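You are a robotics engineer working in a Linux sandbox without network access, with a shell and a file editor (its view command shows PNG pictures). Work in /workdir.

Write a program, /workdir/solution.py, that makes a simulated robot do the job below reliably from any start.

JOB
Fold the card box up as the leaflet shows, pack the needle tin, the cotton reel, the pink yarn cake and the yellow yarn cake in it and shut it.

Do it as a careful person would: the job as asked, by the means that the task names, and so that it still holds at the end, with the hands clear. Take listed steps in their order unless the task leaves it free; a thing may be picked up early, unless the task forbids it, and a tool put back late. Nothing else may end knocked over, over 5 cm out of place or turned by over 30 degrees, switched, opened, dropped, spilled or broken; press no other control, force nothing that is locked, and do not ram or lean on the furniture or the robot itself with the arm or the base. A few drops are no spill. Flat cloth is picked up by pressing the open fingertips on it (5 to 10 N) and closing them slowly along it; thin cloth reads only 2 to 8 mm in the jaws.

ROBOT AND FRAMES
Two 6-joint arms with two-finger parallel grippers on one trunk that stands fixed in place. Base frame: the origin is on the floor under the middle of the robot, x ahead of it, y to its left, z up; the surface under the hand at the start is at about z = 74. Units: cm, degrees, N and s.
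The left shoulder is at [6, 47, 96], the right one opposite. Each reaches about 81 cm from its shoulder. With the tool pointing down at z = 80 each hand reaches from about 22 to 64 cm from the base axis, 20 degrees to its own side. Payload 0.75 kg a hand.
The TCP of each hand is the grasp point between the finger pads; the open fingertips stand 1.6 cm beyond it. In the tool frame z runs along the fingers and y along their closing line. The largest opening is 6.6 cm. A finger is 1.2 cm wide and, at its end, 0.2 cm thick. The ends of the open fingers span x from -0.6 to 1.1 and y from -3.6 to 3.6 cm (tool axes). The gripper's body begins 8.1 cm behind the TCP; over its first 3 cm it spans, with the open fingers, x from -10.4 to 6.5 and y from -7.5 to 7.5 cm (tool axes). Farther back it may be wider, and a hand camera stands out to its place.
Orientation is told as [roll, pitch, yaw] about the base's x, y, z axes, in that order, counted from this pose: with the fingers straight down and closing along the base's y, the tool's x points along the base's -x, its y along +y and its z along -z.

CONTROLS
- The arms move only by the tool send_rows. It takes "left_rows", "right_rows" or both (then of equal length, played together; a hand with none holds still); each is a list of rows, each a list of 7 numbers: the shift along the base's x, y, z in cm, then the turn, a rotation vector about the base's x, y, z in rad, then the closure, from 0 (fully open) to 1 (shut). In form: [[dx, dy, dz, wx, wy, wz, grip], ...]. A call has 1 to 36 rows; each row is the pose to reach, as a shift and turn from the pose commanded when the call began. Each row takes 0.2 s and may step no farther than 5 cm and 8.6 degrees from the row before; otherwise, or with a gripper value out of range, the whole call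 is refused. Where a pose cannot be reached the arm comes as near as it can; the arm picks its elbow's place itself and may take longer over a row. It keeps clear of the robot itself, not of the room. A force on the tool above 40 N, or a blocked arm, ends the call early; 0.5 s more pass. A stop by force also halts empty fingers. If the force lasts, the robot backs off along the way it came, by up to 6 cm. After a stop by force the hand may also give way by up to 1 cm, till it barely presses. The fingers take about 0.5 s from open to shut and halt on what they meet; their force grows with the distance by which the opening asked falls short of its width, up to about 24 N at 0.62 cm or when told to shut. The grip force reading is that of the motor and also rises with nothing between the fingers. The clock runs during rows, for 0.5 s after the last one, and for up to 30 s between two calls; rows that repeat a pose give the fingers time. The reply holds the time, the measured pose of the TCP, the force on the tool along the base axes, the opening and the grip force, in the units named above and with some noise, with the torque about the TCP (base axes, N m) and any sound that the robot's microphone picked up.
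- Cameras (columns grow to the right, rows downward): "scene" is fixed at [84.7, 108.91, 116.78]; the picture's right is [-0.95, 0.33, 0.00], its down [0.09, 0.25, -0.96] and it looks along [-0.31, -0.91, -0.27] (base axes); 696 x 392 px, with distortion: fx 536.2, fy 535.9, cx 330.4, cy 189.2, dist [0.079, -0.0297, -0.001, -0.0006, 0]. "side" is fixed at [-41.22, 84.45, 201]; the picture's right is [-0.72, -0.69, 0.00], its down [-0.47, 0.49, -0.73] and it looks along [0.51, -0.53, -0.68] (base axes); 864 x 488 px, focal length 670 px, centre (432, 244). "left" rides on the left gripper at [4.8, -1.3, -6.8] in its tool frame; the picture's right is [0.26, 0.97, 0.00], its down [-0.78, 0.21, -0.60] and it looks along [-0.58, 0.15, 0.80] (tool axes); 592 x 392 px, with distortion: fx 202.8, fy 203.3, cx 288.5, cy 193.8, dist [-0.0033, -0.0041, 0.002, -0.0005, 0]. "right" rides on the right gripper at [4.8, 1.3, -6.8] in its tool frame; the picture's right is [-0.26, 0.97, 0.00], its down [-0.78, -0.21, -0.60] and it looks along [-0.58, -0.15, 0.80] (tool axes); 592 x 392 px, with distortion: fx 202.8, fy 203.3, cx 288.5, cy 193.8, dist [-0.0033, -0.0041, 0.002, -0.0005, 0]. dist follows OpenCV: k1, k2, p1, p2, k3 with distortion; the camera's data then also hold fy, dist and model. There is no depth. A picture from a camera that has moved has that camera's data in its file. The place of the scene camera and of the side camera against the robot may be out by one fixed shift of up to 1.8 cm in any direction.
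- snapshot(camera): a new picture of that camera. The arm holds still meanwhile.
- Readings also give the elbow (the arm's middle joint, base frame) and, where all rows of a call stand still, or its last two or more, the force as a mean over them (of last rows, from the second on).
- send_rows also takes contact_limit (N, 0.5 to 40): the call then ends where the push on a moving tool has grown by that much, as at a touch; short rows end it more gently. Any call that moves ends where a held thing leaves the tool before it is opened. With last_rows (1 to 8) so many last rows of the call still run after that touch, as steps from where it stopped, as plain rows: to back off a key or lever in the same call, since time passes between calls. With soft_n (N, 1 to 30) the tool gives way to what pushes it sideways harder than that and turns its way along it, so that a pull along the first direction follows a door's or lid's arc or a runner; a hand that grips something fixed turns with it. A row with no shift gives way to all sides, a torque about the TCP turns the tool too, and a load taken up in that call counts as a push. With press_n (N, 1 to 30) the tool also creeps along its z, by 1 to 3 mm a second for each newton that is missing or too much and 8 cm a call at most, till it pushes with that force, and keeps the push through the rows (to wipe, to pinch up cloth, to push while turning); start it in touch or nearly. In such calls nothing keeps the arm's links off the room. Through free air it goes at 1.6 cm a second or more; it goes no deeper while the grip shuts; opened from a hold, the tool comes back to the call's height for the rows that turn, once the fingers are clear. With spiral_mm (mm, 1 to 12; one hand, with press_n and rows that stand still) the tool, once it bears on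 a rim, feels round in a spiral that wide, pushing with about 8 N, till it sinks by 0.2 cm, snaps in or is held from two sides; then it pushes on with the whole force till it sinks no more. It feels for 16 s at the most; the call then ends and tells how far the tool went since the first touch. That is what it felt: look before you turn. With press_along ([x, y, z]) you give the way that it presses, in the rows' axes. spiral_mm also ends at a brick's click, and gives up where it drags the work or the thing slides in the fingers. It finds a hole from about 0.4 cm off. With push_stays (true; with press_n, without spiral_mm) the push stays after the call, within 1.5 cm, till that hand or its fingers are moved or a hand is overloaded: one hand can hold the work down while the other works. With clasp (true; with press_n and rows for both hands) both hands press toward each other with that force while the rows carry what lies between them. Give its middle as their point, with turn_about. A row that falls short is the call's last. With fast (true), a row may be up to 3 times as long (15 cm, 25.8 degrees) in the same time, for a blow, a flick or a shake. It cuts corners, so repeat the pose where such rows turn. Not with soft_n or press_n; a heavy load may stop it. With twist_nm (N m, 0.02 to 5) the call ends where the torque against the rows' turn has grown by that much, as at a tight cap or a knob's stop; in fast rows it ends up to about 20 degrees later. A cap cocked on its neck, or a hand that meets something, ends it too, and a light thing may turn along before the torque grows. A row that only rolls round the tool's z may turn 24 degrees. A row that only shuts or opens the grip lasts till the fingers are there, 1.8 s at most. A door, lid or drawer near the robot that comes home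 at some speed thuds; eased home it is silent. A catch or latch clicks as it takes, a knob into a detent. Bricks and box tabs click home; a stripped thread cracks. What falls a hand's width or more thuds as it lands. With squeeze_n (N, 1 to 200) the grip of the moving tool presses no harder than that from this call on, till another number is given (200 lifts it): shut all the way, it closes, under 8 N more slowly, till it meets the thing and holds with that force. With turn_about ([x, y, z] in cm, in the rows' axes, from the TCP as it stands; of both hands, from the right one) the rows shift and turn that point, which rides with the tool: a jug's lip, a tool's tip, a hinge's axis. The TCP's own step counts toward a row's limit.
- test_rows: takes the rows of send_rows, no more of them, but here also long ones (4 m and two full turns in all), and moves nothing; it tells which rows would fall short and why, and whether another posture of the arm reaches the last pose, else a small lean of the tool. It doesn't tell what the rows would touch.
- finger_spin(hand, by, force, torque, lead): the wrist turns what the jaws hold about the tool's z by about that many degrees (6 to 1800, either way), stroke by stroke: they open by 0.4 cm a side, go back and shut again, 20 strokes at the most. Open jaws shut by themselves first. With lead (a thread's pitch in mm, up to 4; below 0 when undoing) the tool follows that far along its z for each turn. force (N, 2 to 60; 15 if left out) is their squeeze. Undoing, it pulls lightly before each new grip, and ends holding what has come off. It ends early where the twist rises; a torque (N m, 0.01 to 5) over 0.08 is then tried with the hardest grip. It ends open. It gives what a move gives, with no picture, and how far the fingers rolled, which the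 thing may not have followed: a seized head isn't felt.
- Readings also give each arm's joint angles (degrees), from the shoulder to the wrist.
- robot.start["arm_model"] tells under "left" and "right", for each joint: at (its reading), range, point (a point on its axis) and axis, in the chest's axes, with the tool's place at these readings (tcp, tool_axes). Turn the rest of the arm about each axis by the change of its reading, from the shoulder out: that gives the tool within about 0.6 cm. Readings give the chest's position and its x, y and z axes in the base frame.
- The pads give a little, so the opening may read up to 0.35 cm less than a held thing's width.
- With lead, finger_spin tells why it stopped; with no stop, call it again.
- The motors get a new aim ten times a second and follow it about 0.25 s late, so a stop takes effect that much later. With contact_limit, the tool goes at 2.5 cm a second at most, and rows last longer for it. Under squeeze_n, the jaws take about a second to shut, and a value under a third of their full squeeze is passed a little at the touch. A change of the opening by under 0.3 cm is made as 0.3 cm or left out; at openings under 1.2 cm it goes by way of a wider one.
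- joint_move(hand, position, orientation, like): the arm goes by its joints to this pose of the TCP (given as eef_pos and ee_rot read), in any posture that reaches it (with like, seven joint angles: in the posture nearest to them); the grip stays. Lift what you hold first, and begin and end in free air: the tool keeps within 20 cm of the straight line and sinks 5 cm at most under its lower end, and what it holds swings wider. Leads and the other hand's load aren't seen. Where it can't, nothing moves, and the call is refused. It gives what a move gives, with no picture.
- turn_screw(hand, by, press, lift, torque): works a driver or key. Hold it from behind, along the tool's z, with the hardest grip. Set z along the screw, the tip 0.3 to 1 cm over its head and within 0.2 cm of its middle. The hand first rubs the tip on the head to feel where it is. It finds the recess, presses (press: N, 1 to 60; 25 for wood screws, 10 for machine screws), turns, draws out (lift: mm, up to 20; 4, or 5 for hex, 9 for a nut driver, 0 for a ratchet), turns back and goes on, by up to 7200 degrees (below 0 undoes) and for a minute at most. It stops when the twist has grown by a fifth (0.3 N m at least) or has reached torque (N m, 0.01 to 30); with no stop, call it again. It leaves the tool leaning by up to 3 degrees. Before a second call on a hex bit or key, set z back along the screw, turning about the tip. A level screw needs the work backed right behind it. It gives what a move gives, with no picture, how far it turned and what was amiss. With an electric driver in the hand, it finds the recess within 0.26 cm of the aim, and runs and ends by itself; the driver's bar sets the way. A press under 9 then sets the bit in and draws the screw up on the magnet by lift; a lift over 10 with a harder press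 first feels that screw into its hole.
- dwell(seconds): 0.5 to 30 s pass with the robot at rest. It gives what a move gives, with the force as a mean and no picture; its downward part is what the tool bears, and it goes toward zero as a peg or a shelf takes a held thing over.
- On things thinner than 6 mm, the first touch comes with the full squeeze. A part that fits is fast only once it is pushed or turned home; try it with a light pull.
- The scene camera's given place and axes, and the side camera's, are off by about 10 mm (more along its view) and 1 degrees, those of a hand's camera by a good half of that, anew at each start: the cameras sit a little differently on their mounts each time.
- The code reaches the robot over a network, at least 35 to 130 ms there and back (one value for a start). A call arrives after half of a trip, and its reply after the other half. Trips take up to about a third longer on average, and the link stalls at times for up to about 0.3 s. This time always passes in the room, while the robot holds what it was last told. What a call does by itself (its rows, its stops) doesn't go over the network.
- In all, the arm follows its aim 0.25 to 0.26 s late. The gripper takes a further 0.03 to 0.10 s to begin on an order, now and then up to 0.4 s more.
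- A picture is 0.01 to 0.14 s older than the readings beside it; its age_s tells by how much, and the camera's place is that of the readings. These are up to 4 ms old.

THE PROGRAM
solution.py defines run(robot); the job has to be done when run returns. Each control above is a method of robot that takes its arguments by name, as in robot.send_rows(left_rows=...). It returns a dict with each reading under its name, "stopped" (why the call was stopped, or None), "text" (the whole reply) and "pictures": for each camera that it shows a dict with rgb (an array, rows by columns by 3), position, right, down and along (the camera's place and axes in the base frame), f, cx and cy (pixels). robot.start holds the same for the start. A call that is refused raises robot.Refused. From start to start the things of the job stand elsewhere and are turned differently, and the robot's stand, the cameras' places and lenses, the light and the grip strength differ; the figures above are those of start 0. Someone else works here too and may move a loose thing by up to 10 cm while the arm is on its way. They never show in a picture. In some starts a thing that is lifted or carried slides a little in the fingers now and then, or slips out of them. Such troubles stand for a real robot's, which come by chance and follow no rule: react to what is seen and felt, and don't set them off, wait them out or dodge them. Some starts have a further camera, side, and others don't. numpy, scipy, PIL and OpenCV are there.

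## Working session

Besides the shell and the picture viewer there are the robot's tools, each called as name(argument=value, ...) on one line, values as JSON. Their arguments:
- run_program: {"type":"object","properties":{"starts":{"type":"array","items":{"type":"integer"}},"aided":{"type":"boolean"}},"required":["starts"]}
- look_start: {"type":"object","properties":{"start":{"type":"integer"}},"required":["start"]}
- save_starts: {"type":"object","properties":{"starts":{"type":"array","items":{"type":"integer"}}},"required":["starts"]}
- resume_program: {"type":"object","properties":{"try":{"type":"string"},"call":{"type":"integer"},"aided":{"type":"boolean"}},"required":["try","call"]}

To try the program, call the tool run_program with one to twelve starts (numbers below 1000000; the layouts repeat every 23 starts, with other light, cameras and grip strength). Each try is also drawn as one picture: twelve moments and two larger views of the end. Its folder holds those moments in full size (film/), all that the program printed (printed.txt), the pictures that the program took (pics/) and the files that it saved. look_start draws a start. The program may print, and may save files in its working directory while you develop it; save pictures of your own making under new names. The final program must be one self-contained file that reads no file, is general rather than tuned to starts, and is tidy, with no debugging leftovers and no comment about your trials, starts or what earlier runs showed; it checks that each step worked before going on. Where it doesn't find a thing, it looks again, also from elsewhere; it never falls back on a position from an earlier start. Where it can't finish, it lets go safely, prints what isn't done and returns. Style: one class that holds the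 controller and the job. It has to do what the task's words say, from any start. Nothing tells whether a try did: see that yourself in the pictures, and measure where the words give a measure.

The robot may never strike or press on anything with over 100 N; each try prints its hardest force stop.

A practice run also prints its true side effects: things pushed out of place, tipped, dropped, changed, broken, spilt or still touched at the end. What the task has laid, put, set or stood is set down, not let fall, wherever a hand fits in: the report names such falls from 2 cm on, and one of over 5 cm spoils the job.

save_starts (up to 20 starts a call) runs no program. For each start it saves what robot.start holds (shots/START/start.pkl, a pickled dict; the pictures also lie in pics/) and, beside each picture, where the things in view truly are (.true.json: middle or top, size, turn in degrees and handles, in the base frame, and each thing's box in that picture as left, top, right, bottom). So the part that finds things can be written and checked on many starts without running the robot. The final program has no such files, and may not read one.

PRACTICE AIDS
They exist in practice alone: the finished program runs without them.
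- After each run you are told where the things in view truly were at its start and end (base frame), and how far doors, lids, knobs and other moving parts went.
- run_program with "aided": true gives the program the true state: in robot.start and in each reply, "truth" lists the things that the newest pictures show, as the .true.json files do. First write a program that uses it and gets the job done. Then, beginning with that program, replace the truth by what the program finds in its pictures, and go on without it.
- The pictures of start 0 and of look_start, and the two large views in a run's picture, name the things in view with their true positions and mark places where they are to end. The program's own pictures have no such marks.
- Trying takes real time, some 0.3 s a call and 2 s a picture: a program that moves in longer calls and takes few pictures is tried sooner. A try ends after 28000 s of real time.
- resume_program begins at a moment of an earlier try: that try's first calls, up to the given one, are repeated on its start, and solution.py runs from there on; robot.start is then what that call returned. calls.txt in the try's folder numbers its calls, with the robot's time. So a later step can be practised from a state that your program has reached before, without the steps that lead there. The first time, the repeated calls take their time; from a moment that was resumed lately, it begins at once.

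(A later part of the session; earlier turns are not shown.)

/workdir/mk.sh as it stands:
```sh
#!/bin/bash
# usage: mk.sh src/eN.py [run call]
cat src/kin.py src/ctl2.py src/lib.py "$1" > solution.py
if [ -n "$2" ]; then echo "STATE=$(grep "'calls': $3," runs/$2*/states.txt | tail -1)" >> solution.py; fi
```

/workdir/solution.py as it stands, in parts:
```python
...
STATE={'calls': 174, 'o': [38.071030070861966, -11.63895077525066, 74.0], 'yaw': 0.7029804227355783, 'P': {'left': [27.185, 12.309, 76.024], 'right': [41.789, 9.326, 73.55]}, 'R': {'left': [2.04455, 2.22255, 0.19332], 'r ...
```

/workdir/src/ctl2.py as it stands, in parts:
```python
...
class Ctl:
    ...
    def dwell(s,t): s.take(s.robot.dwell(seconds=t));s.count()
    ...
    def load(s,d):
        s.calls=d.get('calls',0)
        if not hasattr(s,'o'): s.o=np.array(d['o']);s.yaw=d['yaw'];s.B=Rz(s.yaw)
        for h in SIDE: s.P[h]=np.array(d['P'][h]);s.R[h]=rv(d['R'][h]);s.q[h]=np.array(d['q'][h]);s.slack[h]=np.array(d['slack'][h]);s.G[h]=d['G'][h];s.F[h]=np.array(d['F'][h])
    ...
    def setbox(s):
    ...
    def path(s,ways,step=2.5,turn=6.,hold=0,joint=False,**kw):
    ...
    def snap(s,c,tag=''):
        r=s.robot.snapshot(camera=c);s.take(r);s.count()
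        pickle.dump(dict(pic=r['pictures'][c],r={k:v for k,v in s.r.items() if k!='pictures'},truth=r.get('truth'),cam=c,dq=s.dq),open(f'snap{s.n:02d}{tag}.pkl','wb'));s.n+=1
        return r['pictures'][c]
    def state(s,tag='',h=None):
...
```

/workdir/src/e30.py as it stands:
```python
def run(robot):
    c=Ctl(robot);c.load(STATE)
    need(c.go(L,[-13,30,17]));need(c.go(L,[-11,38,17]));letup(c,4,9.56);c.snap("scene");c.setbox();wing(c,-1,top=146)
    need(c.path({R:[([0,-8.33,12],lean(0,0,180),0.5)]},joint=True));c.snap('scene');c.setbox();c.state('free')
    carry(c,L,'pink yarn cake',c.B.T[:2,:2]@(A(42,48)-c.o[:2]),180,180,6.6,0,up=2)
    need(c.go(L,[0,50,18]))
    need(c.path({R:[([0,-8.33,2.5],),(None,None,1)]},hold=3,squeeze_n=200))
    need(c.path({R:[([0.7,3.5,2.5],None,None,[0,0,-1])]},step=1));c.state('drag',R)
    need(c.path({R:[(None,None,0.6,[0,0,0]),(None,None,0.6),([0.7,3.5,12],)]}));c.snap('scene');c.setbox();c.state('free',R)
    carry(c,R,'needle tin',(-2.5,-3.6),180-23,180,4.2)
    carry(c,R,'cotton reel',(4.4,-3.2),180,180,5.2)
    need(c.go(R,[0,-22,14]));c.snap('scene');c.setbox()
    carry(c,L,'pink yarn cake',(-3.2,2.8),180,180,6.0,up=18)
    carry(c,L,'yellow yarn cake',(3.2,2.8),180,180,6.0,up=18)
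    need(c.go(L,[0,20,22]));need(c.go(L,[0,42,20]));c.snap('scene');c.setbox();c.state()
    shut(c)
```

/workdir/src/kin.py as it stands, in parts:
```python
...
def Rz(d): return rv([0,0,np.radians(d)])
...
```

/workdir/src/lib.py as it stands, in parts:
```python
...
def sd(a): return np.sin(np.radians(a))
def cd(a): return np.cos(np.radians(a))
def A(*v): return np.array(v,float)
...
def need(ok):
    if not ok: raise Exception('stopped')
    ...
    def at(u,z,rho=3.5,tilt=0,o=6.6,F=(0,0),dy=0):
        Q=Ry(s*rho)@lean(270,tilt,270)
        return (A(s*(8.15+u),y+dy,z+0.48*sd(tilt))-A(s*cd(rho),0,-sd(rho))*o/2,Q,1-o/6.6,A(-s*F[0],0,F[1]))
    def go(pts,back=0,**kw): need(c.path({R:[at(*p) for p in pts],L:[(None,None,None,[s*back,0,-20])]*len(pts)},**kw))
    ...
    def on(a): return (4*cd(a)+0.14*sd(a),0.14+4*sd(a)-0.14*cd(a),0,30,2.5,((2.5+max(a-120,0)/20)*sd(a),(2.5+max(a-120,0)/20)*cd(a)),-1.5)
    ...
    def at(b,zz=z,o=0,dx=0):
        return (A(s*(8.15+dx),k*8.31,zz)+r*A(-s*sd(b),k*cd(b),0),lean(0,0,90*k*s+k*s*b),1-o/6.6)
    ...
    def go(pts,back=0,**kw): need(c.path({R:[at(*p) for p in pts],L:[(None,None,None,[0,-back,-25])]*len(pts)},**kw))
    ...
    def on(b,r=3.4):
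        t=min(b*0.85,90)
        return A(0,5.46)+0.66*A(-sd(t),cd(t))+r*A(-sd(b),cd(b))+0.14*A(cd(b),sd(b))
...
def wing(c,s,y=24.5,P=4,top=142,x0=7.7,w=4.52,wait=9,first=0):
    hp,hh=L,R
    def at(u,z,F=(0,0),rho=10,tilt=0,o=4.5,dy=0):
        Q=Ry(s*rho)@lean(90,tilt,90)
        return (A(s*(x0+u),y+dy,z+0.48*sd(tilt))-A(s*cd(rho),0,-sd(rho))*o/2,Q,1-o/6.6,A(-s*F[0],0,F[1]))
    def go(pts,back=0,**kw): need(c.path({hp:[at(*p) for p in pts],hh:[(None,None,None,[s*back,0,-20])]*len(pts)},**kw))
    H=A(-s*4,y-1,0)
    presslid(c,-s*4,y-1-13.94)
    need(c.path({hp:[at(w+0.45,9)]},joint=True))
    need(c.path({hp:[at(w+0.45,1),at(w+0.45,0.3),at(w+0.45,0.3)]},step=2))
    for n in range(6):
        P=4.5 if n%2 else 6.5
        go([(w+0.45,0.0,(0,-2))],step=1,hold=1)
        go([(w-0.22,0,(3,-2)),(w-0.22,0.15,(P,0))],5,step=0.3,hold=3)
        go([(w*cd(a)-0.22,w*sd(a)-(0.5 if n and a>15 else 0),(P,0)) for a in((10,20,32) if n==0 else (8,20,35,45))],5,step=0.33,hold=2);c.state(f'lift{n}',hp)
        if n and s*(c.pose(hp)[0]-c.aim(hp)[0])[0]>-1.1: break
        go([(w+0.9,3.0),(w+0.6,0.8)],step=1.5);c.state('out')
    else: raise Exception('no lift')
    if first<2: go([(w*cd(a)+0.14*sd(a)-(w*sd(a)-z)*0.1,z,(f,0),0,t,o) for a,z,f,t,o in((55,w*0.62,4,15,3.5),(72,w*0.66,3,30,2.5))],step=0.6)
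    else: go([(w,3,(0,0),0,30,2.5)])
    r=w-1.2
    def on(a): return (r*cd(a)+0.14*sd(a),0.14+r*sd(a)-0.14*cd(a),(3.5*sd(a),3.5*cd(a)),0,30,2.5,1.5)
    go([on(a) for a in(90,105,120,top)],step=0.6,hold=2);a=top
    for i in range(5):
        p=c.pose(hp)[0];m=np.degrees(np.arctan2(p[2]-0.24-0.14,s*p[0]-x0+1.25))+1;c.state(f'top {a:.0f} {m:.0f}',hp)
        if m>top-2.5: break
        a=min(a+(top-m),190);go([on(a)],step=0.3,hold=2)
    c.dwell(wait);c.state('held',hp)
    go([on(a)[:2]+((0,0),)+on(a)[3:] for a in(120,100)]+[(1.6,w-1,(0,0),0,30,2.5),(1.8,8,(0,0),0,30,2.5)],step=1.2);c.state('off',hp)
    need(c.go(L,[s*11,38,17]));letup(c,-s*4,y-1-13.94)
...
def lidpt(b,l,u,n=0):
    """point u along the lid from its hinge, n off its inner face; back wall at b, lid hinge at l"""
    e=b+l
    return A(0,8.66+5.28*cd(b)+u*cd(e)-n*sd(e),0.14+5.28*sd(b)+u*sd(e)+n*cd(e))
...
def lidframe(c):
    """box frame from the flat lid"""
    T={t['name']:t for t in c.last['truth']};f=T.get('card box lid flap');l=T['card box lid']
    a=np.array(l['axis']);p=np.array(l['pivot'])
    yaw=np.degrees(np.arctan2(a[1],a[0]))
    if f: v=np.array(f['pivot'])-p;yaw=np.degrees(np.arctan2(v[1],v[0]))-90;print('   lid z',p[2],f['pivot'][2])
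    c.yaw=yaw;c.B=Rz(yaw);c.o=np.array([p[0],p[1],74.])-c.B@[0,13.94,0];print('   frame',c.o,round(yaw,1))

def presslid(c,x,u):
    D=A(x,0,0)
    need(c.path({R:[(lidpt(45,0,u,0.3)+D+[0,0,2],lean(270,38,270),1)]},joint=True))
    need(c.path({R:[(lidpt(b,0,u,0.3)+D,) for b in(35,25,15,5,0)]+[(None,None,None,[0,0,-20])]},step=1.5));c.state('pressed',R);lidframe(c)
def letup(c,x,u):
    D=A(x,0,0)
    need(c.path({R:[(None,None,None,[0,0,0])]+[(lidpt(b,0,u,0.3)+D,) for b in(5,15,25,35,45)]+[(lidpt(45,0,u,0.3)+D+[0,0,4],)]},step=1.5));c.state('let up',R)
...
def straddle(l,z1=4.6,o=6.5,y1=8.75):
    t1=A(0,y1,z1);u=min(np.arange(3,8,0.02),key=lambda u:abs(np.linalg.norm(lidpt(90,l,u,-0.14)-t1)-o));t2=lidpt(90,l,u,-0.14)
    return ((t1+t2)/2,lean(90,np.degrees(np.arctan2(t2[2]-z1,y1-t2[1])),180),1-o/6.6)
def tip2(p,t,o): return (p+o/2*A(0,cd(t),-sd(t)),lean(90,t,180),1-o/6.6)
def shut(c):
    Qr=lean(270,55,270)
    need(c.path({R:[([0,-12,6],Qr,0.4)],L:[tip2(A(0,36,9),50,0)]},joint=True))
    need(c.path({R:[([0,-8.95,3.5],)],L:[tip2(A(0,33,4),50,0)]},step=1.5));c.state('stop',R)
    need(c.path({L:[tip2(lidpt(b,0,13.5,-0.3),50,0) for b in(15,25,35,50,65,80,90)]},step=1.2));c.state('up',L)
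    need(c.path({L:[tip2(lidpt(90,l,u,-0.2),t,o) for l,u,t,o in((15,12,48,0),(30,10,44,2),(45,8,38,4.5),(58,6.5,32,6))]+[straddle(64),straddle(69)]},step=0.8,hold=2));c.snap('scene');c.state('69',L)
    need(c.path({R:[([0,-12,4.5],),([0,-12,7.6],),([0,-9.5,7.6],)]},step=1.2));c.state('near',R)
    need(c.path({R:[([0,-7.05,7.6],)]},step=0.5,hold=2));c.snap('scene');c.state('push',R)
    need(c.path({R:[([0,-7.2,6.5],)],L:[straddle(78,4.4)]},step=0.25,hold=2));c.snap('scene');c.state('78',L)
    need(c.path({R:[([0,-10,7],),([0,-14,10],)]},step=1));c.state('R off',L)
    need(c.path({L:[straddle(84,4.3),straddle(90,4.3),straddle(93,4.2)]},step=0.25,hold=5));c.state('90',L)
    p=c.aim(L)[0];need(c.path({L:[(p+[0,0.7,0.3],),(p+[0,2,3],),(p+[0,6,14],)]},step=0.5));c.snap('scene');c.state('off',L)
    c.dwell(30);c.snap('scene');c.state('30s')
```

resume_program(try="068_start5", call=174, aided=true)

```text
start 5: the program crashed; ended at 693 s after 68 calls; force stops 1, the hardest at 40 N; side effects: pack front is still touched; pack lid is still touched; picture: runs/074_start5/film.png
truly, at the start (base frame, cm): card box middle [39.2, -5.4, 74.1], turned 1.0 degrees; needle tin middle [43.2, -33.1, 74.9], turned -23.0 degrees; card box inside top [39.2, -5.3, 74.3], turned 1.0 degrees; cotton reel middle [59.0, -24.3, 75.1], turned -43.0 degrees; pink yarn cake middle [40.4, 35.3, 75.2], turned -104.0 degrees; yellow yarn cake middle [54.2, 32.4, 75.2], turned 89.0 degrees; card box front wall middle [39.4, -16.8, 74.1], turned to -0.0 degrees (shut 90.0, open 0.0); card box wall top middle [39.4, -19.8, 74.1], turned to -0.0 degrees (shut 90.0, open 0.0); card box inner wall middle [39.5, -22.7, 74.1], turned to -0.0 degrees (shut 90.0, open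 0.0); card box left front ear middle [28.6, -16.9, 74.1], turned to -0.0 degrees (shut 90.0, open 0.0); card box right front ear middle [50.2, -16.5, 74.1], turned to -0.0 degrees (shut 90.0, open 0.0); card box left side middle [28.4, -5.6, 74.1], turned to -0.0 degrees (shut 90.0, open 0.0); card box right side middle [50.0, -5.3, 74.1], turned to -0.0 degrees (shut 90.0, open 0.0); card box left lid wing middle [29.1, 16.9, 74.1], turned to 0.0 degrees (shut 90.0, open 0.0); card box lid middle [38.9, 16.7, 74.1], turned to 0.0 degrees (shut 90.0, open 0.0); card box left back ear middle [28.2, 5.6, 74.1], turned to 0.0 degrees (shut 90.0, open 0.0)
truly, at the end (base frame, cm): card box middle [39.7, -0.9, 74.2], turned -1.0 degrees; needle tin middle [36.9, -4.7, 75.2], turned -1.0 degrees; pink yarn cake middle [36.5, 1.9, 75.5], turned -106.0 degrees; yellow yarn cake middle [42.9, 1.9, 75.5], turned 87.0 degrees; card box front wall middle [39.5, -9.6, 76.8], turned to 90.0 degrees (shut 90.0, open 0.0); card box wall top middle [39.5, -9.2, 79.5], turned to 82.8 degrees (shut 90.0, open 0.0); card box inner wall middle [39.6, -8.9, 76.9], turned to 96.4 degrees (shut 90.0, open 0.0); card box lid middle [39.8, 2.3, 85.7], turned to 39.7 degrees (shut 90.0, open 0.0); card box right lid wing middle [47.4, 0.4, 84.6], turned to 90.9 degrees (shut 90.0, open 0.0); card box back wall middle [39.9, 7.7, 76.8], turned to 90.8 degrees (shut 90.0, open 0.0); card box left lid wing middle [31.6, 0.8, 84.6], turned to 78.3 degrees (shut 90.0, open 0.0); card box right back ear middle [45.2, 6.7, 76.9], turned to 101.1 degrees (shut 90.0, open 0.0); card box left back ear middle [34.6, 6.9, 76.9], turned to 101.0 degrees (shut 90.0, open 0.0); card box lid flap middle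 [39.6, -5.0, 90.9], turned to 74.1 degrees (shut 90.0, open 0.0); card box left side middle [31.5, -0.8, 76.8], turned to 88.6 degrees (shut 90.0, open 0.0); card box right side middle [47.9, -1.1, 76.8], turned to 88.8 degrees (shut 90.0, open 0.0)
truly, parts that move: card box front wall turns from 90 (shut) to 0 (open) degrees: -0 at the start, -0 to 90 on the way, 90 at the end; card box wall top turns from 90 (shut) to 0 (open) degrees: -0 at the start, -0 to 83.6 on the way, 82.8 at the end; card box inner wall turns from 90 (shut) to 0 (open) degrees: -0 at the start, -0 to 96.9 on the way, 96.4 at the end; card box left front ear turns from 90 (shut) to 0 (open) degrees: -0 at the start, -0 to -0 on the way, -0 at the end; card box right front ear turns from 90 (shut) to 0 (open) degrees: -0 at the start, -0 to 90.3 on the way, 90.3 at the end; card box left side turns from 90 (shut) to 0 (open) degrees: -0 at the start, -0 to 90.3 on the way, 88.6 at the end; card box right side turns from 90 (shut) to 0 (open) degrees: -0 at the start, -0 to 89 on the way, 88.8 at the end; card box left lid wing turns from 90 (shut) to 0 (open) degrees: 0 at the start, 0 to 141.6 on the way, 78.3 at the end
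[177] let up e[-0.1 -0.1  0.1] o0.0 F=90 T=83 I=96 SL=90 SR=89 eBL=89 eBR=89 B=24 L=-1 WR=91 Fl=74 x=38.1 y=-11.5 yaw=1.0
[180] pressed e[ 0.1 -0.   0.3] o0.0 L=0 y=-10.7 tilt=24
   lid z 74.1 74.1
   frame [ 38.17 -11.44  74.  ] 0.7
[185] lift0 e[3.1 1.7 0.1] o4.42 WL=4 x=37.9 y=-10.6 yaw=0.0
[186] out  
[189] lift1 e[-0.7  0.2 -0.4] o4.61 WL=32
[191] top 146 148 e[ 0.2  0.2 -0.1] o2.58 WL=140 x=37.6 y=-10.5 yaw=-3.0 tilt=25
[192] held e[ 0.3  0.2 -0.1] o2.58 WL=142
[193] off e[-0.1  0.2 -0.2] o2.53 WL=84
[195] let up e[-0.  -0.2 -0. ] o0.0 L=-1 x=37.5 y=-11.4 yaw=-2.0 tilt=0
[197] free  
[200] grip pink yarn cake e[-0.3  0.2 -0.4] o4.68 
5.9
[202] down e[-0.4  0.3 -0.4] o4.68 
[41.8, 48.6, 75.2]
[206] drag e[-0.1 -0.3 -0.2] o0.83 T=84 I=97 B=25 x=38.4 y=0.0 yaw=0.0
[208] free e[-0.1 -0.2 -0.2] o2.63 T=83 I=96 eFR=90
[211] grip needle tin e[-0.2 -0.3 -0.2] o2.95 L=-2
7.4
[213] down e[-0.2 -0.1 -0.1] o2.95 
[35.7, -4.0, 75.2]
[217] grip cotton reel e[-0.1 -0.5 -0.4] o3.63 y=-0.2
8.9
[219] down e[-0.5  0.2 -0.2] o3.63 
[42.5, -3.2, 75.4]
[225] grip pink yarn cake e[-0.4  0.2 -0.6] o4.68 
6.6
[227] down e[-0.3  0.1 -0.2] o4.68 
[35.2, 2.6, 75.5]
[231] grip yellow yarn cake e[-0.3  0.5 -0.7] o4.72 
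7.5
[233] down e[-0.3  0.1 -0.3] o4.72 eBL=88
[41.5, 2.7, 75.5]
[237]   
[240] stop e[-0.1 -0.1 -0.2] o4.03 
[241] up e[-0.1  0.2 -0.4] o0.0 L=7
  !! ['stopped in row 23 (left hand): the force on the tool passed its limit at 40 N (the readings are from after the stop); the commanded pose is now the measured one']
Traceback (most recent call last):
  File "solution.py", line 408, in run
    shut(c)
    ~~~~^^^
  File "solution.py", line 385, in shut
    need(c.path({L:[tip2(lidpt(90,l,u,-0.2),t,o) for l,u,t,o in((15,12,48,0),(30,10,44,2),(45,8,38,4.5),(58,6.5,32,6))]+[straddle(64),straddle(69)]},step=0.8,hold=2));c.snap('scene');c.state('69',L)
    ~~~~^^^^^^^^^^^^^^^^^^^^^^^^^^^^^^^^^^^^^^^^^^^^^^^^^^^^^^^^^^^^^^^^^^^^^^^^^^^^^^^^^^^^^^^^^^^^^^^^^^^^^^^^^^^^^^^^^^^^^^^^^^^^^^^^^^^^^^^^^^^^^^^^^^^^^^^^^^^^^^
  File "solution.py", line 211, in need
    if not ok: raise Exception('stopped')
               ^^^^^^^^^^^^^^^^^^^^^^^^^^
Exception: stopped
```

View /workdir/runs/074_start5/film.png

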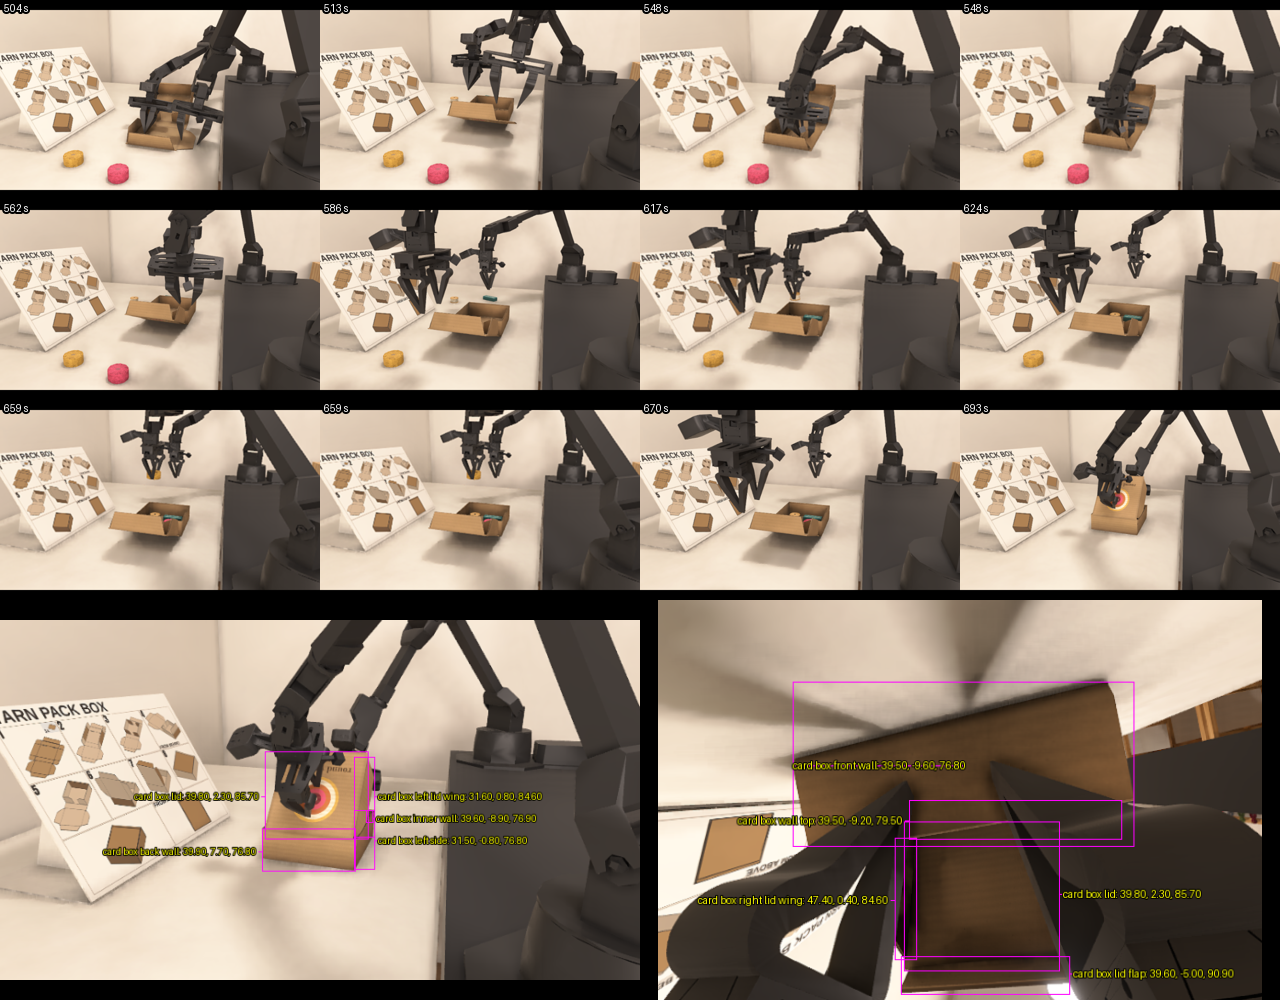

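```bash
cd /workdir; python3 - <<'E'
s=open('src/lib.py').read()
s=s.replace("    presslid(c,-s*4,y-1-13.94)\n","    if not first: presslid(c,-s*4,y-1-13.94)\n").replace("    need(c.path({hp:[at(w+0.45,9)]},joint=True))\n    need(c.path({hp:[at(w+0.45,1),at(w+0.45,0.3),at(w+0.45,0.3)]},step=2))","    if not first: need(c.path({hp:[at(w+0.45,9)]},joint=True));need(c.path({hp:[at(w+0.45,1),at(w+0.45,0.3),at(w+0.45,0.3)]},step=2))")
s=s.replace("    for n in range(6):\n        P=4.5","    for n in range(6):\n        if first: break\n        P=4.5")
s=s.replace("(3.5*sd(a),3.5*cd(a)),0,30,2.5,1.5)","(2.5*sd(a),2.5*cd(a)),0,30,2.5,1.5)").replace("    go([on(a) for a in(90,105,120,top)],step=0.6,hold=2);a=top","    go([on(a) for a in(90,105,120,135,150,top)],step=0.6,hold=0);a=top").replace("    c.dwell(wait);c.state('held',hp)\n    go([on(a)[:2]+((0,0),)+on(a)[3:] for a in(120,100)]","    go([on(a)[:2]+((0,0),)+on(a)[3:] for a in(140,120,100)]")
open('src/lib.py','w').write(s)
s=open('src/e30.py').read()
s=s.replace('need(c.go(L,[-13,30,17]));need(c.go(L,[-11,38,17]));letup(c,4,9.56);c.snap("scene");c.setbox();wing(c,-1,top=146)','lidframe(c);wing(c,-1,top=163,first=1)')
open('src/e30.py','w').write(s)
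E
./mk.sh src/e30.py 074 189
```

```text
(no output)
```

resume_program(try="074_start5", call=189, aided=true)

```text
start 5: the program crashed; ended at 683 s after 52 calls; force stops 1, the hardest at 40 N; side effects: pack front is still touched; pack lid is still touched; picture: runs/075_start5/film.png
truly, at the start (base frame, cm): card box middle [39.2, -5.4, 74.1], turned 1.0 degrees; needle tin middle [43.2, -33.1, 74.9], turned -23.0 degrees; card box inside top [39.2, -5.3, 74.3], turned 1.0 degrees; cotton reel middle [59.0, -24.3, 75.1], turned -43.0 degrees; pink yarn cake middle [40.4, 35.3, 75.2], turned -104.0 degrees; yellow yarn cake middle [54.2, 32.4, 75.2], turned 89.0 degrees; card box front wall middle [39.4, -16.8, 74.1], turned to -0.0 degrees (shut 90.0, open 0.0); card box wall top middle [39.4, -19.8, 74.1], turned to -0.0 degrees (shut 90.0, open 0.0); card box inner wall middle [39.5, -22.7, 74.1], turned to -0.0 degrees (shut 90.0, open 0.0); card box left front ear middle [28.6, -16.9, 74.1], turned to -0.0 degrees (shut 90.0, open 0.0); card box right front ear middle [50.2, -16.5, 74.1], turned to -0.0 degrees (shut 90.0, open 0.0); card box left side middle [28.4, -5.6, 74.1], turned to -0.0 degrees (shut 90.0, open 0.0); card box right side middle [50.0, -5.3, 74.1], turned to -0.0 degrees (shut 90.0, open 0.0); card box left lid wing middle [29.1, 16.9, 74.1], turned to 0.0 degrees (shut 90.0, open 0.0); card box lid middle [38.9, 16.7, 74.1], turned to 0.0 degrees (shut 90.0, open 0.0); card box left back ear middle [28.2, 5.6, 74.1], turned to 0.0 degrees (shut 90.0, open 0.0)
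truly, at the end (base frame, cm): card box middle [39.9, -1.1, 74.1], turned -2.0 degrees; needle tin middle [37.2, -4.8, 75.2], turned -2.0 degrees; pink yarn cake middle [36.8, 1.8, 75.5], turned -106.0 degrees; yellow yarn cake middle [42.9, 1.6, 75.5], turned 86.0 degrees; card box front wall middle [39.6, -9.7, 76.8], turned to 90.0 degrees (shut 90.0, open 0.0); card box wall top middle [39.6, -9.4, 79.5], turned to 82.9 degrees (shut 90.0, open 0.0); card box inner wall middle [39.6, -9.0, 76.9], turned to 96.2 degrees (shut 90.0, open 0.0); card box lid middle [40.0, 2.2, 85.7], turned to 39.7 degrees (shut 90.0, open 0.0); card box back wall middle [40.2, 7.6, 76.8], turned to 90.8 degrees (shut 90.0, open 0.0); card box right lid wing middle [47.6, 0.2, 84.6], turned to 90.9 degrees (shut 90.0, open 0.0); card box left lid wing middle [31.8, 0.8, 84.6], turned to 77.0 degrees (shut 90.0, open 0.0); card box right back ear middle [45.5, 6.6, 76.9], turned to 99.8 degrees (shut 90.0, open 0.0); card box left back ear middle [34.9, 7.0, 76.9], turned to 99.6 degrees (shut 90.0, open 0.0); card box lid flap middle [39.8, -5.1, 90.9], turned to 74.2 degrees (shut 90.0, open 0.0); card box left side middle [31.7, -0.8, 76.8], turned to 88.7 degrees (shut 90.0, open 0.0); card box right side middle [48.1, -1.4, 76.8], turned to 88.8 degrees (shut 90.0, open 0.0)
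truly, parts that move: card box front wall turns from 90 (shut) to 0 (open) degrees: -0 at the start, -0 to 90 on the way, 90 at the end; card box wall top turns from 90 (shut) to 0 (open) degrees: -0 at the start, -0 to 83.6 on the way, 82.9 at the end; card box inner wall turns from 90 (shut) to 0 (open) degrees: -0 at the start, -0 to 96.9 on the way, 96.2 at the end; card box left front ear turns from 90 (shut) to 0 (open) degrees: -0 at the start, -0 to -0 on the way, -0 at the end; card box right front ear turns from 90 (shut) to 0 (open) degrees: -0 at the start, -0 to 90.3 on the way, 90.3 at the end; card box left side turns from 90 (shut) to 0 (open) degrees: -0 at the start, -0 to 90.3 on the way, 88.7 at the end; card box right side turns from 90 (shut) to 0 (open) degrees: -0 at the start, -0 to 89 on the way, 88.8 at the end; card box left lid wing turns from 90 (shut) to 0 (open) degrees: 0 at the start, 0 to 161 on the way, 77 at the end
   lid z 74.1 74.1
   frame [ 37.81 -11.34  74.  ] -0.4
[191] top 163 162 e[ 0.   0.  -0.1] o2.48 T=83 I=96 SL=90 SR=89 eBL=89 eBR=89 B=24 WL=161 WR=91 Fl=74 x=37.6 y=-10.6 yaw=-2.0 tilt=24
[192] off e[-0.1  0.2 -0.2] o2.46 WL=82
[194] let up e[-0.  -0.2 -0. ] o0.0 F=90 L=-1 y=-11.4 tilt=0
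[196] free  
[199] grip pink yarn cake e[-0.3  0.3 -0.4] o4.66 
7.7
[201] down e[-0.1  0.3 -0.4] o4.66 
[42.1, 48.5, 75.2]
[205] drag e[-0.1 -0.3 -0.2] o0.83 T=84 I=97 B=25 L=-2 x=38.6 y=0.0 yaw=-1.0
[207] free e[-0.1 -0.2 -0.2] o2.63 T=83 I=96 eFR=90
[210] grip needle tin e[-0.3 -0.4 -0.4] o2.95 
7.9
[212] down e[-0.2 -0.1 -0.2] o2.95 
[36.0, -4.1, 75.2]
[216] grip cotton reel e[-0.2 -0.5 -0.6] o3.6 y=-0.4
7.7
[218] down e[-0.5  0.1 -0.2] o3.58 
[42.8, -3.3, 75.4]
[224] grip pink yarn cake e[-0.3  0.3 -0.6] o4.68 
6.8
[226] down e[-0.3  0.1 -0.3] o4.68 
[35.4, 2.5, 75.5]
[230] grip yellow yarn cake e[-0.1  0.4 -0.4] o4.72 
7.5
[232] down e[-0.3  0.1 -0.2] o4.72 
[41.6, 2.5, 75.5]
[236]   y=-0.3
[239] stop e[-0.1 -0.2 -0.3] o3.99 
[240] up e[-0.1  0.2 -0.3] o0.0 L=7
  !! ['stopped in row 24 (left hand): the force on the tool passed its limit at 40 N (the readings are from after the stop); the commanded pose is now the measured one']
Traceback (most recent call last):
  File "solution.py", line 407, in run
    shut(c)
    ~~~~^^^
  File "solution.py", line 384, in shut
    need(c.path({L:[tip2(lidpt(90,l,u,-0.2),t,o) for l,u,t,o in((15,12,48,0),(30,10,44,2),(45,8,38,4.5),(58,6.5,32,6))]+[straddle(64),straddle(69)]},step=0.8,hold=2));c.snap('scene');c.state('69',L)
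    ~~~~^^^^^^^^^^^^^^^^^^^^^^^^^^^^^^^^^^^^^^^^^^^^^^^^^^^^^^^^^^^^^^^^^^^^^^^^^^^^^^^^^^^^^^^^^^^^^^^^^^^^^^^^^^^^^^^^^^^^^^^^^^^^^^^^^^^^^^^^^^^^^^^^^^^^^^^^^^^^^^
  File "solution.py", line 211, in need
    if not ok: raise Exception('stopped')
               ^^^^^^^^^^^^^^^^^^^^^^^^^^
Exception: stopped
```

```bash
cd /workdir; python3 - <<'E'
s=open('src/lib.py').read()
s=s.replace("    go([on(a)[:2]+((0,0),)+on(a)[3:] for a in(140,120,100)]","    c.dwell(wait);c.state('held',hp)\n    go([on(a)[:2]+((0,0),)+on(a)[3:] for a in(140,120,100)]")
open('src/lib.py','w').write(s)
E
sed -i 's/top=163,first=1/top=158,first=1,wait=7/' src/e30.py; ./mk.sh src/e30.py 074 189
```

```text
(no output)
```

resume_program(try="074_start5", call=189, aided=true)

```text
start 5: the program ran to its end; ended at 740 s after 65 calls; force stops 0; side effects: pack lid is still touched; picture: runs/076_start5/film.png
truly, at the start (base frame, cm): card box middle [39.2, -5.4, 74.1], turned 1.0 degrees; needle tin middle [43.2, -33.1, 74.9], turned -23.0 degrees; card box inside top [39.2, -5.3, 74.3], turned 1.0 degrees; cotton reel middle [59.0, -24.3, 75.1], turned -43.0 degrees; pink yarn cake middle [40.4, 35.3, 75.2], turned -104.0 degrees; yellow yarn cake middle [54.2, 32.4, 75.2], turned 89.0 degrees; card box front wall middle [39.4, -16.8, 74.1], turned to -0.0 degrees (shut 90.0, open 0.0); card box wall top middle [39.4, -19.8, 74.1], turned to -0.0 degrees (shut 90.0, open 0.0); card box inner wall middle [39.5, -22.7, 74.1], turned to -0.0 degrees (shut 90.0, open 0.0); card box left front ear middle [28.6, -16.9, 74.1], turned to -0.0 degrees (shut 90.0, open 0.0); card box right front ear middle [50.2, -16.5, 74.1], turned to -0.0 degrees (shut 90.0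, open 0.0); card box left side middle [28.4, -5.6, 74.1], turned to -0.0 degrees (shut 90.0, open 0.0); card box right side middle [50.0, -5.3, 74.1], turned to -0.0 degrees (shut 90.0, open 0.0); card box left lid wing middle [29.1, 16.9, 74.1], turned to 0.0 degrees (shut 90.0, open 0.0); card box lid middle [38.9, 16.7, 74.1], turned to 0.0 degrees (shut 90.0, open 0.0); card box left back ear middle [28.2, 5.6, 74.1], turned to 0.0 degrees (shut 90.0, open 0.0)
truly, at the end (base frame, cm): card box middle [38.3, 0.6, 74.1], turned -1.0 degrees; needle tin middle [35.7, -3.3, 75.2], turned 0.0 degrees; pink yarn cake middle [34.9, 3.4, 75.5], turned -103.0 degrees; yellow yarn cake middle [41.4, 3.4, 75.5], turned 83.0 degrees; card box lid flap middle [38.4, 5.6, 94.7], turned to 62.0 degrees (shut 90.0, open 0.0); card box lid middle [38.5, 9.9, 86.5], turned to 48.8 degrees (shut 90.0, open 0.0); card box wall top middle [38.2, -7.8, 79.5], turned to 83.1 degrees (shut 90.0, open 0.0); card box front wall middle [38.2, -8.1, 76.8], turned to 89.5 degrees (shut 90.0, open 0.0); card box right lid wing middle [46.1, 7.7, 86.2], turned to 90.6 degrees (shut 90.0, open 0.0); card box inner wall middle [38.2, -7.4, 76.9], turned to 96.1 degrees (shut 90.0, open 0.0); card box left lid wing middle [30.8, 7.9, 86.2], turned to 91.7 degrees (shut 90.0, open 0.0); card box back wall middle [38.5, 10.7, 76.4], turned to 56.9 degrees (shut 90.0, open 0.0); card box right back ear middle [43.7, 8.9, 76.9], turned to 88.5 degrees (shut 90.0, open 0.0); card box left back ear middle [33.2, 9.0, 76.8], turned to 89.4 degrees (shut 90.0, open 0.0); card box right side middle [46.5, 0.5, 76.8], turned to 88.8 degrees (shut 90.0, open 0.0); card box left side middle [30.2, 0.7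, 76.8], turned to 90.3 degrees (shut 90.0, open 0.0)
truly, parts that move: card box front wall turns from 90 (shut) to 0 (open) degrees: -0 at the start, -0 to 89.9 on the way, 89.5 at the end; card box wall top turns from 90 (shut) to 0 (open) degrees: -0 at the start, -0 to 83.8 on the way, 83.1 at the end; card box inner wall turns from 90 (shut) to 0 (open) degrees: -0 at the start, -0 to 96.8 on the way, 96.1 at the end; card box left front ear turns from 90 (shut) to 0 (open) degrees: -0 at the start, -0 to -0 on the way, -0 at the end; card box right front ear turns from 90 (shut) to 0 (open) degrees: -0 at the start, -0 to 90 on the way, 90 at the end; card box left side turns from 90 (shut) to 0 (open) degrees: -0 at the start, -0 to 90.3 on the way, 90.3 at the end; card box right side turns from 90 (shut) to 0 (open) degrees: -0 at the start, -0 to 89 on the way, 88.8 at the end; card box left lid wing turns from 90 (shut) to 0 (open) degrees: 0 at the start, 0 to 158.4 on the way, 91.7 at the end
   lid z 74.1 74.1
   frame [ 37.81 -11.34  74.  ] -0.4
[191] top 158 157 e[-0.1 -0.  -0. ] o2.56 T=83 I=96 SL=90 SR=89 eBL=89 eBR=89 B=24 WL=156 WR=91 Fl=74 x=37.7 y=-10.6 yaw=-2.0 tilt=24
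[192] held e[-0.  -0.  -0.1] o2.58 WL=158
[193] off e[-0.1  0.2 -0.3] o2.53 WL=92
[195] let up e[-0.1 -0.1 -0.1] o0.0 F=90 L=-1 y=-11.5 tilt=0
[197] free  
[200] grip pink yarn cake e[-0.3  0.4 -0.5] o4.68 
5.0
[202] down e[-0.1  0.3 -0.3] o4.68 
[42.0, 48.5, 75.2]
[206] drag e[-0.1 -0.3 -0.2] o0.83 T=84 I=97 B=25 L=-2 x=38.5 y=-0.1 yaw=-1.0
[208] free e[-0.1 -0.2 -0.2] o2.63 T=83 I=96 eFR=90 y=0.0
[211] grip needle tin e[-0.2 -0.3 -0.2] o2.95 
7.8
[213] down e[-0.3 -0.1 -0.1] o2.95 
[35.8, -4.0, 75.2]
[217] grip cotton reel e[-0.2 -0.6 -0.5] o3.6 y=-0.3
8.3
[219] down e[-0.5 -0.  -0.4] o3.56 
[42.6, -3.4, 75.4]
[225] grip pink yarn cake e[-0.1  0.3 -0.5] o4.66 
6.5
[227] down e[-0.3  0.1 -0.3] o4.66 
[35.0, 2.6, 75.5]
[231] grip yellow yarn cake e[-0.1  0.4 -0.4] o4.7 
7.7
[233] down e[-0.3  0.1 -0.2] o4.69 
[41.5, 2.7, 75.5]
[237]   y=-0.2
[240] stop e[-0.1 -0.2 -0.2] o3.96 
[241] up e[-0.1  0.2 -0.3] o0.0 B=84 L=7
[243] 69 e[ 0.1 -0.4  1.3] o6.47 eBL=92 eBR=93 B=91 L=59 x=38.6
[244] near e[-0.1 -0.2 -0.2] o3.96 y=-0.3
[246] push e[ 0.  -0.2 -0.2] o3.96 x=38.7 y=-0.4
[248] 78 e[ 0.4 -0.5  1.7] o6.54 eBR=92 B=90 L=64 Fl=72 x=38.9
[249] R off e[ 0.5 -0.6  1.5] o6.45 eBL=91 eBR=91 L=66 Fl=62 y=-0.5
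[250] 90 e[ 0.5 -0.7  1.7] o6.47 L=78
[252] off e[-0.2  0.2 -0.3] o6.52 eBL=89 eBR=88 B=57 L=49 x=38.3 y=0.6
[254] 30s
```

```bash
cd /workdir; python3 - <<'E'
s=open('src/lib.py').read()
a=s.index("def shut(c):");b=s.index("    need(c.path({L:[tip2(lidpt(90,l,u,-0.2)")
s=s[:b]+"    shut2(c)\ndef shut2(c):\n"+s[b:]
s=s.replace("((15,12,48,0),(30,10,44,2),(45,8,38,4.5),(58,6.5,32,6))]+[straddle(64),straddle(69)]","((15,12,50,0),(28,9,50,3),(38,6.5,48,6.5))]+[straddle(48,4.6,y1=9.7),straddle(58,4.5,y1=9.5),straddle(64),straddle(69)]")
open('src/lib.py','w').write(s)
E
cat > src/e32.py <<'E'
def run(robot):
    c=Ctl(robot);c.load(STATE)
    c.o=A(STATE['o'][0],STATE['o'][1],74);c.yaw=STATE['yaw'];c.B=Rz(c.yaw)
    shut2(c)
E
./mk.sh src/e32.py 076 241
```

```text
(no output)
```

resume_program(try="076_start5", call=241, aided=true)

```text
start 5: the program ran to its end; ended at 741 s after 13 calls; force stops 0; side effects: none; picture: runs/077_start5/film.png
truly, at the start (base frame, cm): card box middle [39.2, -5.4, 74.1], turned 1.0 degrees; needle tin middle [43.2, -33.1, 74.9], turned -23.0 degrees; card box inside top [39.2, -5.3, 74.3], turned 1.0 degrees; cotton reel middle [59.0, -24.3, 75.1], turned -43.0 degrees; pink yarn cake middle [40.4, 35.3, 75.2], turned -104.0 degrees; yellow yarn cake middle [54.2, 32.4, 75.2], turned 89.0 degrees; card box front wall middle [39.4, -16.8, 74.1], turned to -0.0 degrees (shut 90.0, open 0.0); card box wall top middle [39.4, -19.8, 74.1], turned to -0.0 degrees (shut 90.0, open 0.0); card box inner wall middle [39.5, -22.7, 74.1], turned to -0.0 degrees (shut 90.0, open 0.0); card box left front ear middle [28.6, -16.9, 74.1], turned to -0.0 degrees (shut 90.0, open 0.0); card box right front ear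 middle [50.2, -16.5, 74.1], turned to -0.0 degrees (shut 90.0, open 0.0); card box left side middle [28.4, -5.6, 74.1], turned to -0.0 degrees (shut 90.0, open 0.0); card box right side middle [50.0, -5.3, 74.1], turned to -0.0 degrees (shut 90.0, open 0.0); card box left lid wing middle [29.1, 16.9, 74.1], turned to 0.0 degrees (shut 90.0, open 0.0); card box lid middle [38.9, 16.7, 74.1], turned to 0.0 degrees (shut 90.0, open 0.0); card box left back ear middle [28.2, 5.6, 74.1], turned to 0.0 degrees (shut 90.0, open 0.0)
truly, at the end (base frame, cm): card box middle [38.2, -0.3, 74.1], turned -1.0 degrees; needle tin middle [35.6, -4.2, 75.2], turned 0.0 degrees; pink yarn cake middle [35.0, 2.6, 75.5], turned -102.0 degrees; yellow yarn cake middle [41.3, 2.5, 75.5], turned 83.0 degrees; card box wall top middle [38.2, -8.7, 79.5], turned to 82.9 degrees (shut 90.0, open 0.0); card box front wall middle [38.2, -9.0, 76.8], turned to 89.5 degrees (shut 90.0, open 0.0); card box inner wall middle [38.2, -8.3, 76.9], turned to 96.3 degrees (shut 90.0, open 0.0); card box lid flap middle [38.2, -8.0, 76.6], turned to 87.9 degrees (shut 90.0, open 0.0); card box lid middle [38.3, 0.2, 79.1], turned to 92.3 degrees (shut 90.0, open 0.0); card box back wall middle [38.3, 8.3, 76.8], turned to 89.9 degrees (shut 90.0, open 0.0); card box right back ear middle [43.6, 7.9, 76.8], turned to 89.6 degrees (shut 90.0, open 0.0); card box right lid wing middle [45.9, -0.2, 77.1], turned to 90.9 degrees (shut 90.0, open 0.0); card box left back ear middle [33.1, 8.0, 76.8], turned to 89.9 degrees (shut 90.0, open 0.0); card box right side middle [46.4, -0.4, 76.8], turned to 89.5 degrees (shut 90.0, open 0.0); card box left lid wing middle [30.6, 0.0, 77.1], turned to 91.7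 degrees (shut 90.0, open 0.0); card box left side middle [30.1, -0.3, 76.8], turned to 90.3 degrees (shut 90.0, open 0.0)
truly, parts that move: card box front wall turns from 90 (shut) to 0 (open) degrees: -0 at the start, -0 to 89.9 on the way, 89.5 at the end; card box wall top turns from 90 (shut) to 0 (open) degrees: -0 at the start, -0 to 83.8 on the way, 82.9 at the end; card box inner wall turns from 90 (shut) to 0 (open) degrees: -0 at the start, -0 to 96.8 on the way, 96.3 at the end; card box left front ear turns from 90 (shut) to 0 (open) degrees: -0 at the start, -0 to -0 on the way, -0 at the end; card box right front ear turns from 90 (shut) to 0 (open) degrees: -0 at the start, -0 to -0 on the way, -0 at the end; card box left side turns from 90 (shut) to 0 (open) degrees: -0 at the start, -0 to 90.3 on the way, 90.3 at the end; card box right side turns from 90 (shut) to 0 (open) degrees: -0 at the start, -0 to 89.5 on the way, 89.5 at the end; card box left lid wing turns from 90 (shut) to 0 (open) degrees: 0 at the start, 0 to 158.4 on the way, 91.7 at the end
[243] 69 e[ 0.2  0.4 -0.2] o6.51 F=90 T=83 I=96 SL=90 SR=89 eBL=90 eBR=90 B=90 L=69 WL=92 WR=91 Fl=74 x=38.4 y=-0.2 yaw=-1.0
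[244] near e[-0.1 -0.2 -0.2] o4.0 y=-0.3
[246] push e[ 0.2 -0.5 -0.3] o4.0 Fl=104
[248] 78 e[ 0.1  0.3 -0.1] o6.51 L=78 Fl=107
[249] R off e[ 0.1  0.3 -0.1] o6.51 Fl=97
[250] 90 e[0.2 0.2 0.1] o6.5 SR=90 L=92 Fl=88 y=-0.5
[252] off e[-0.2  0.2 -0.2] o6.52 x=38.2 y=-0.3
[254] 30s
```

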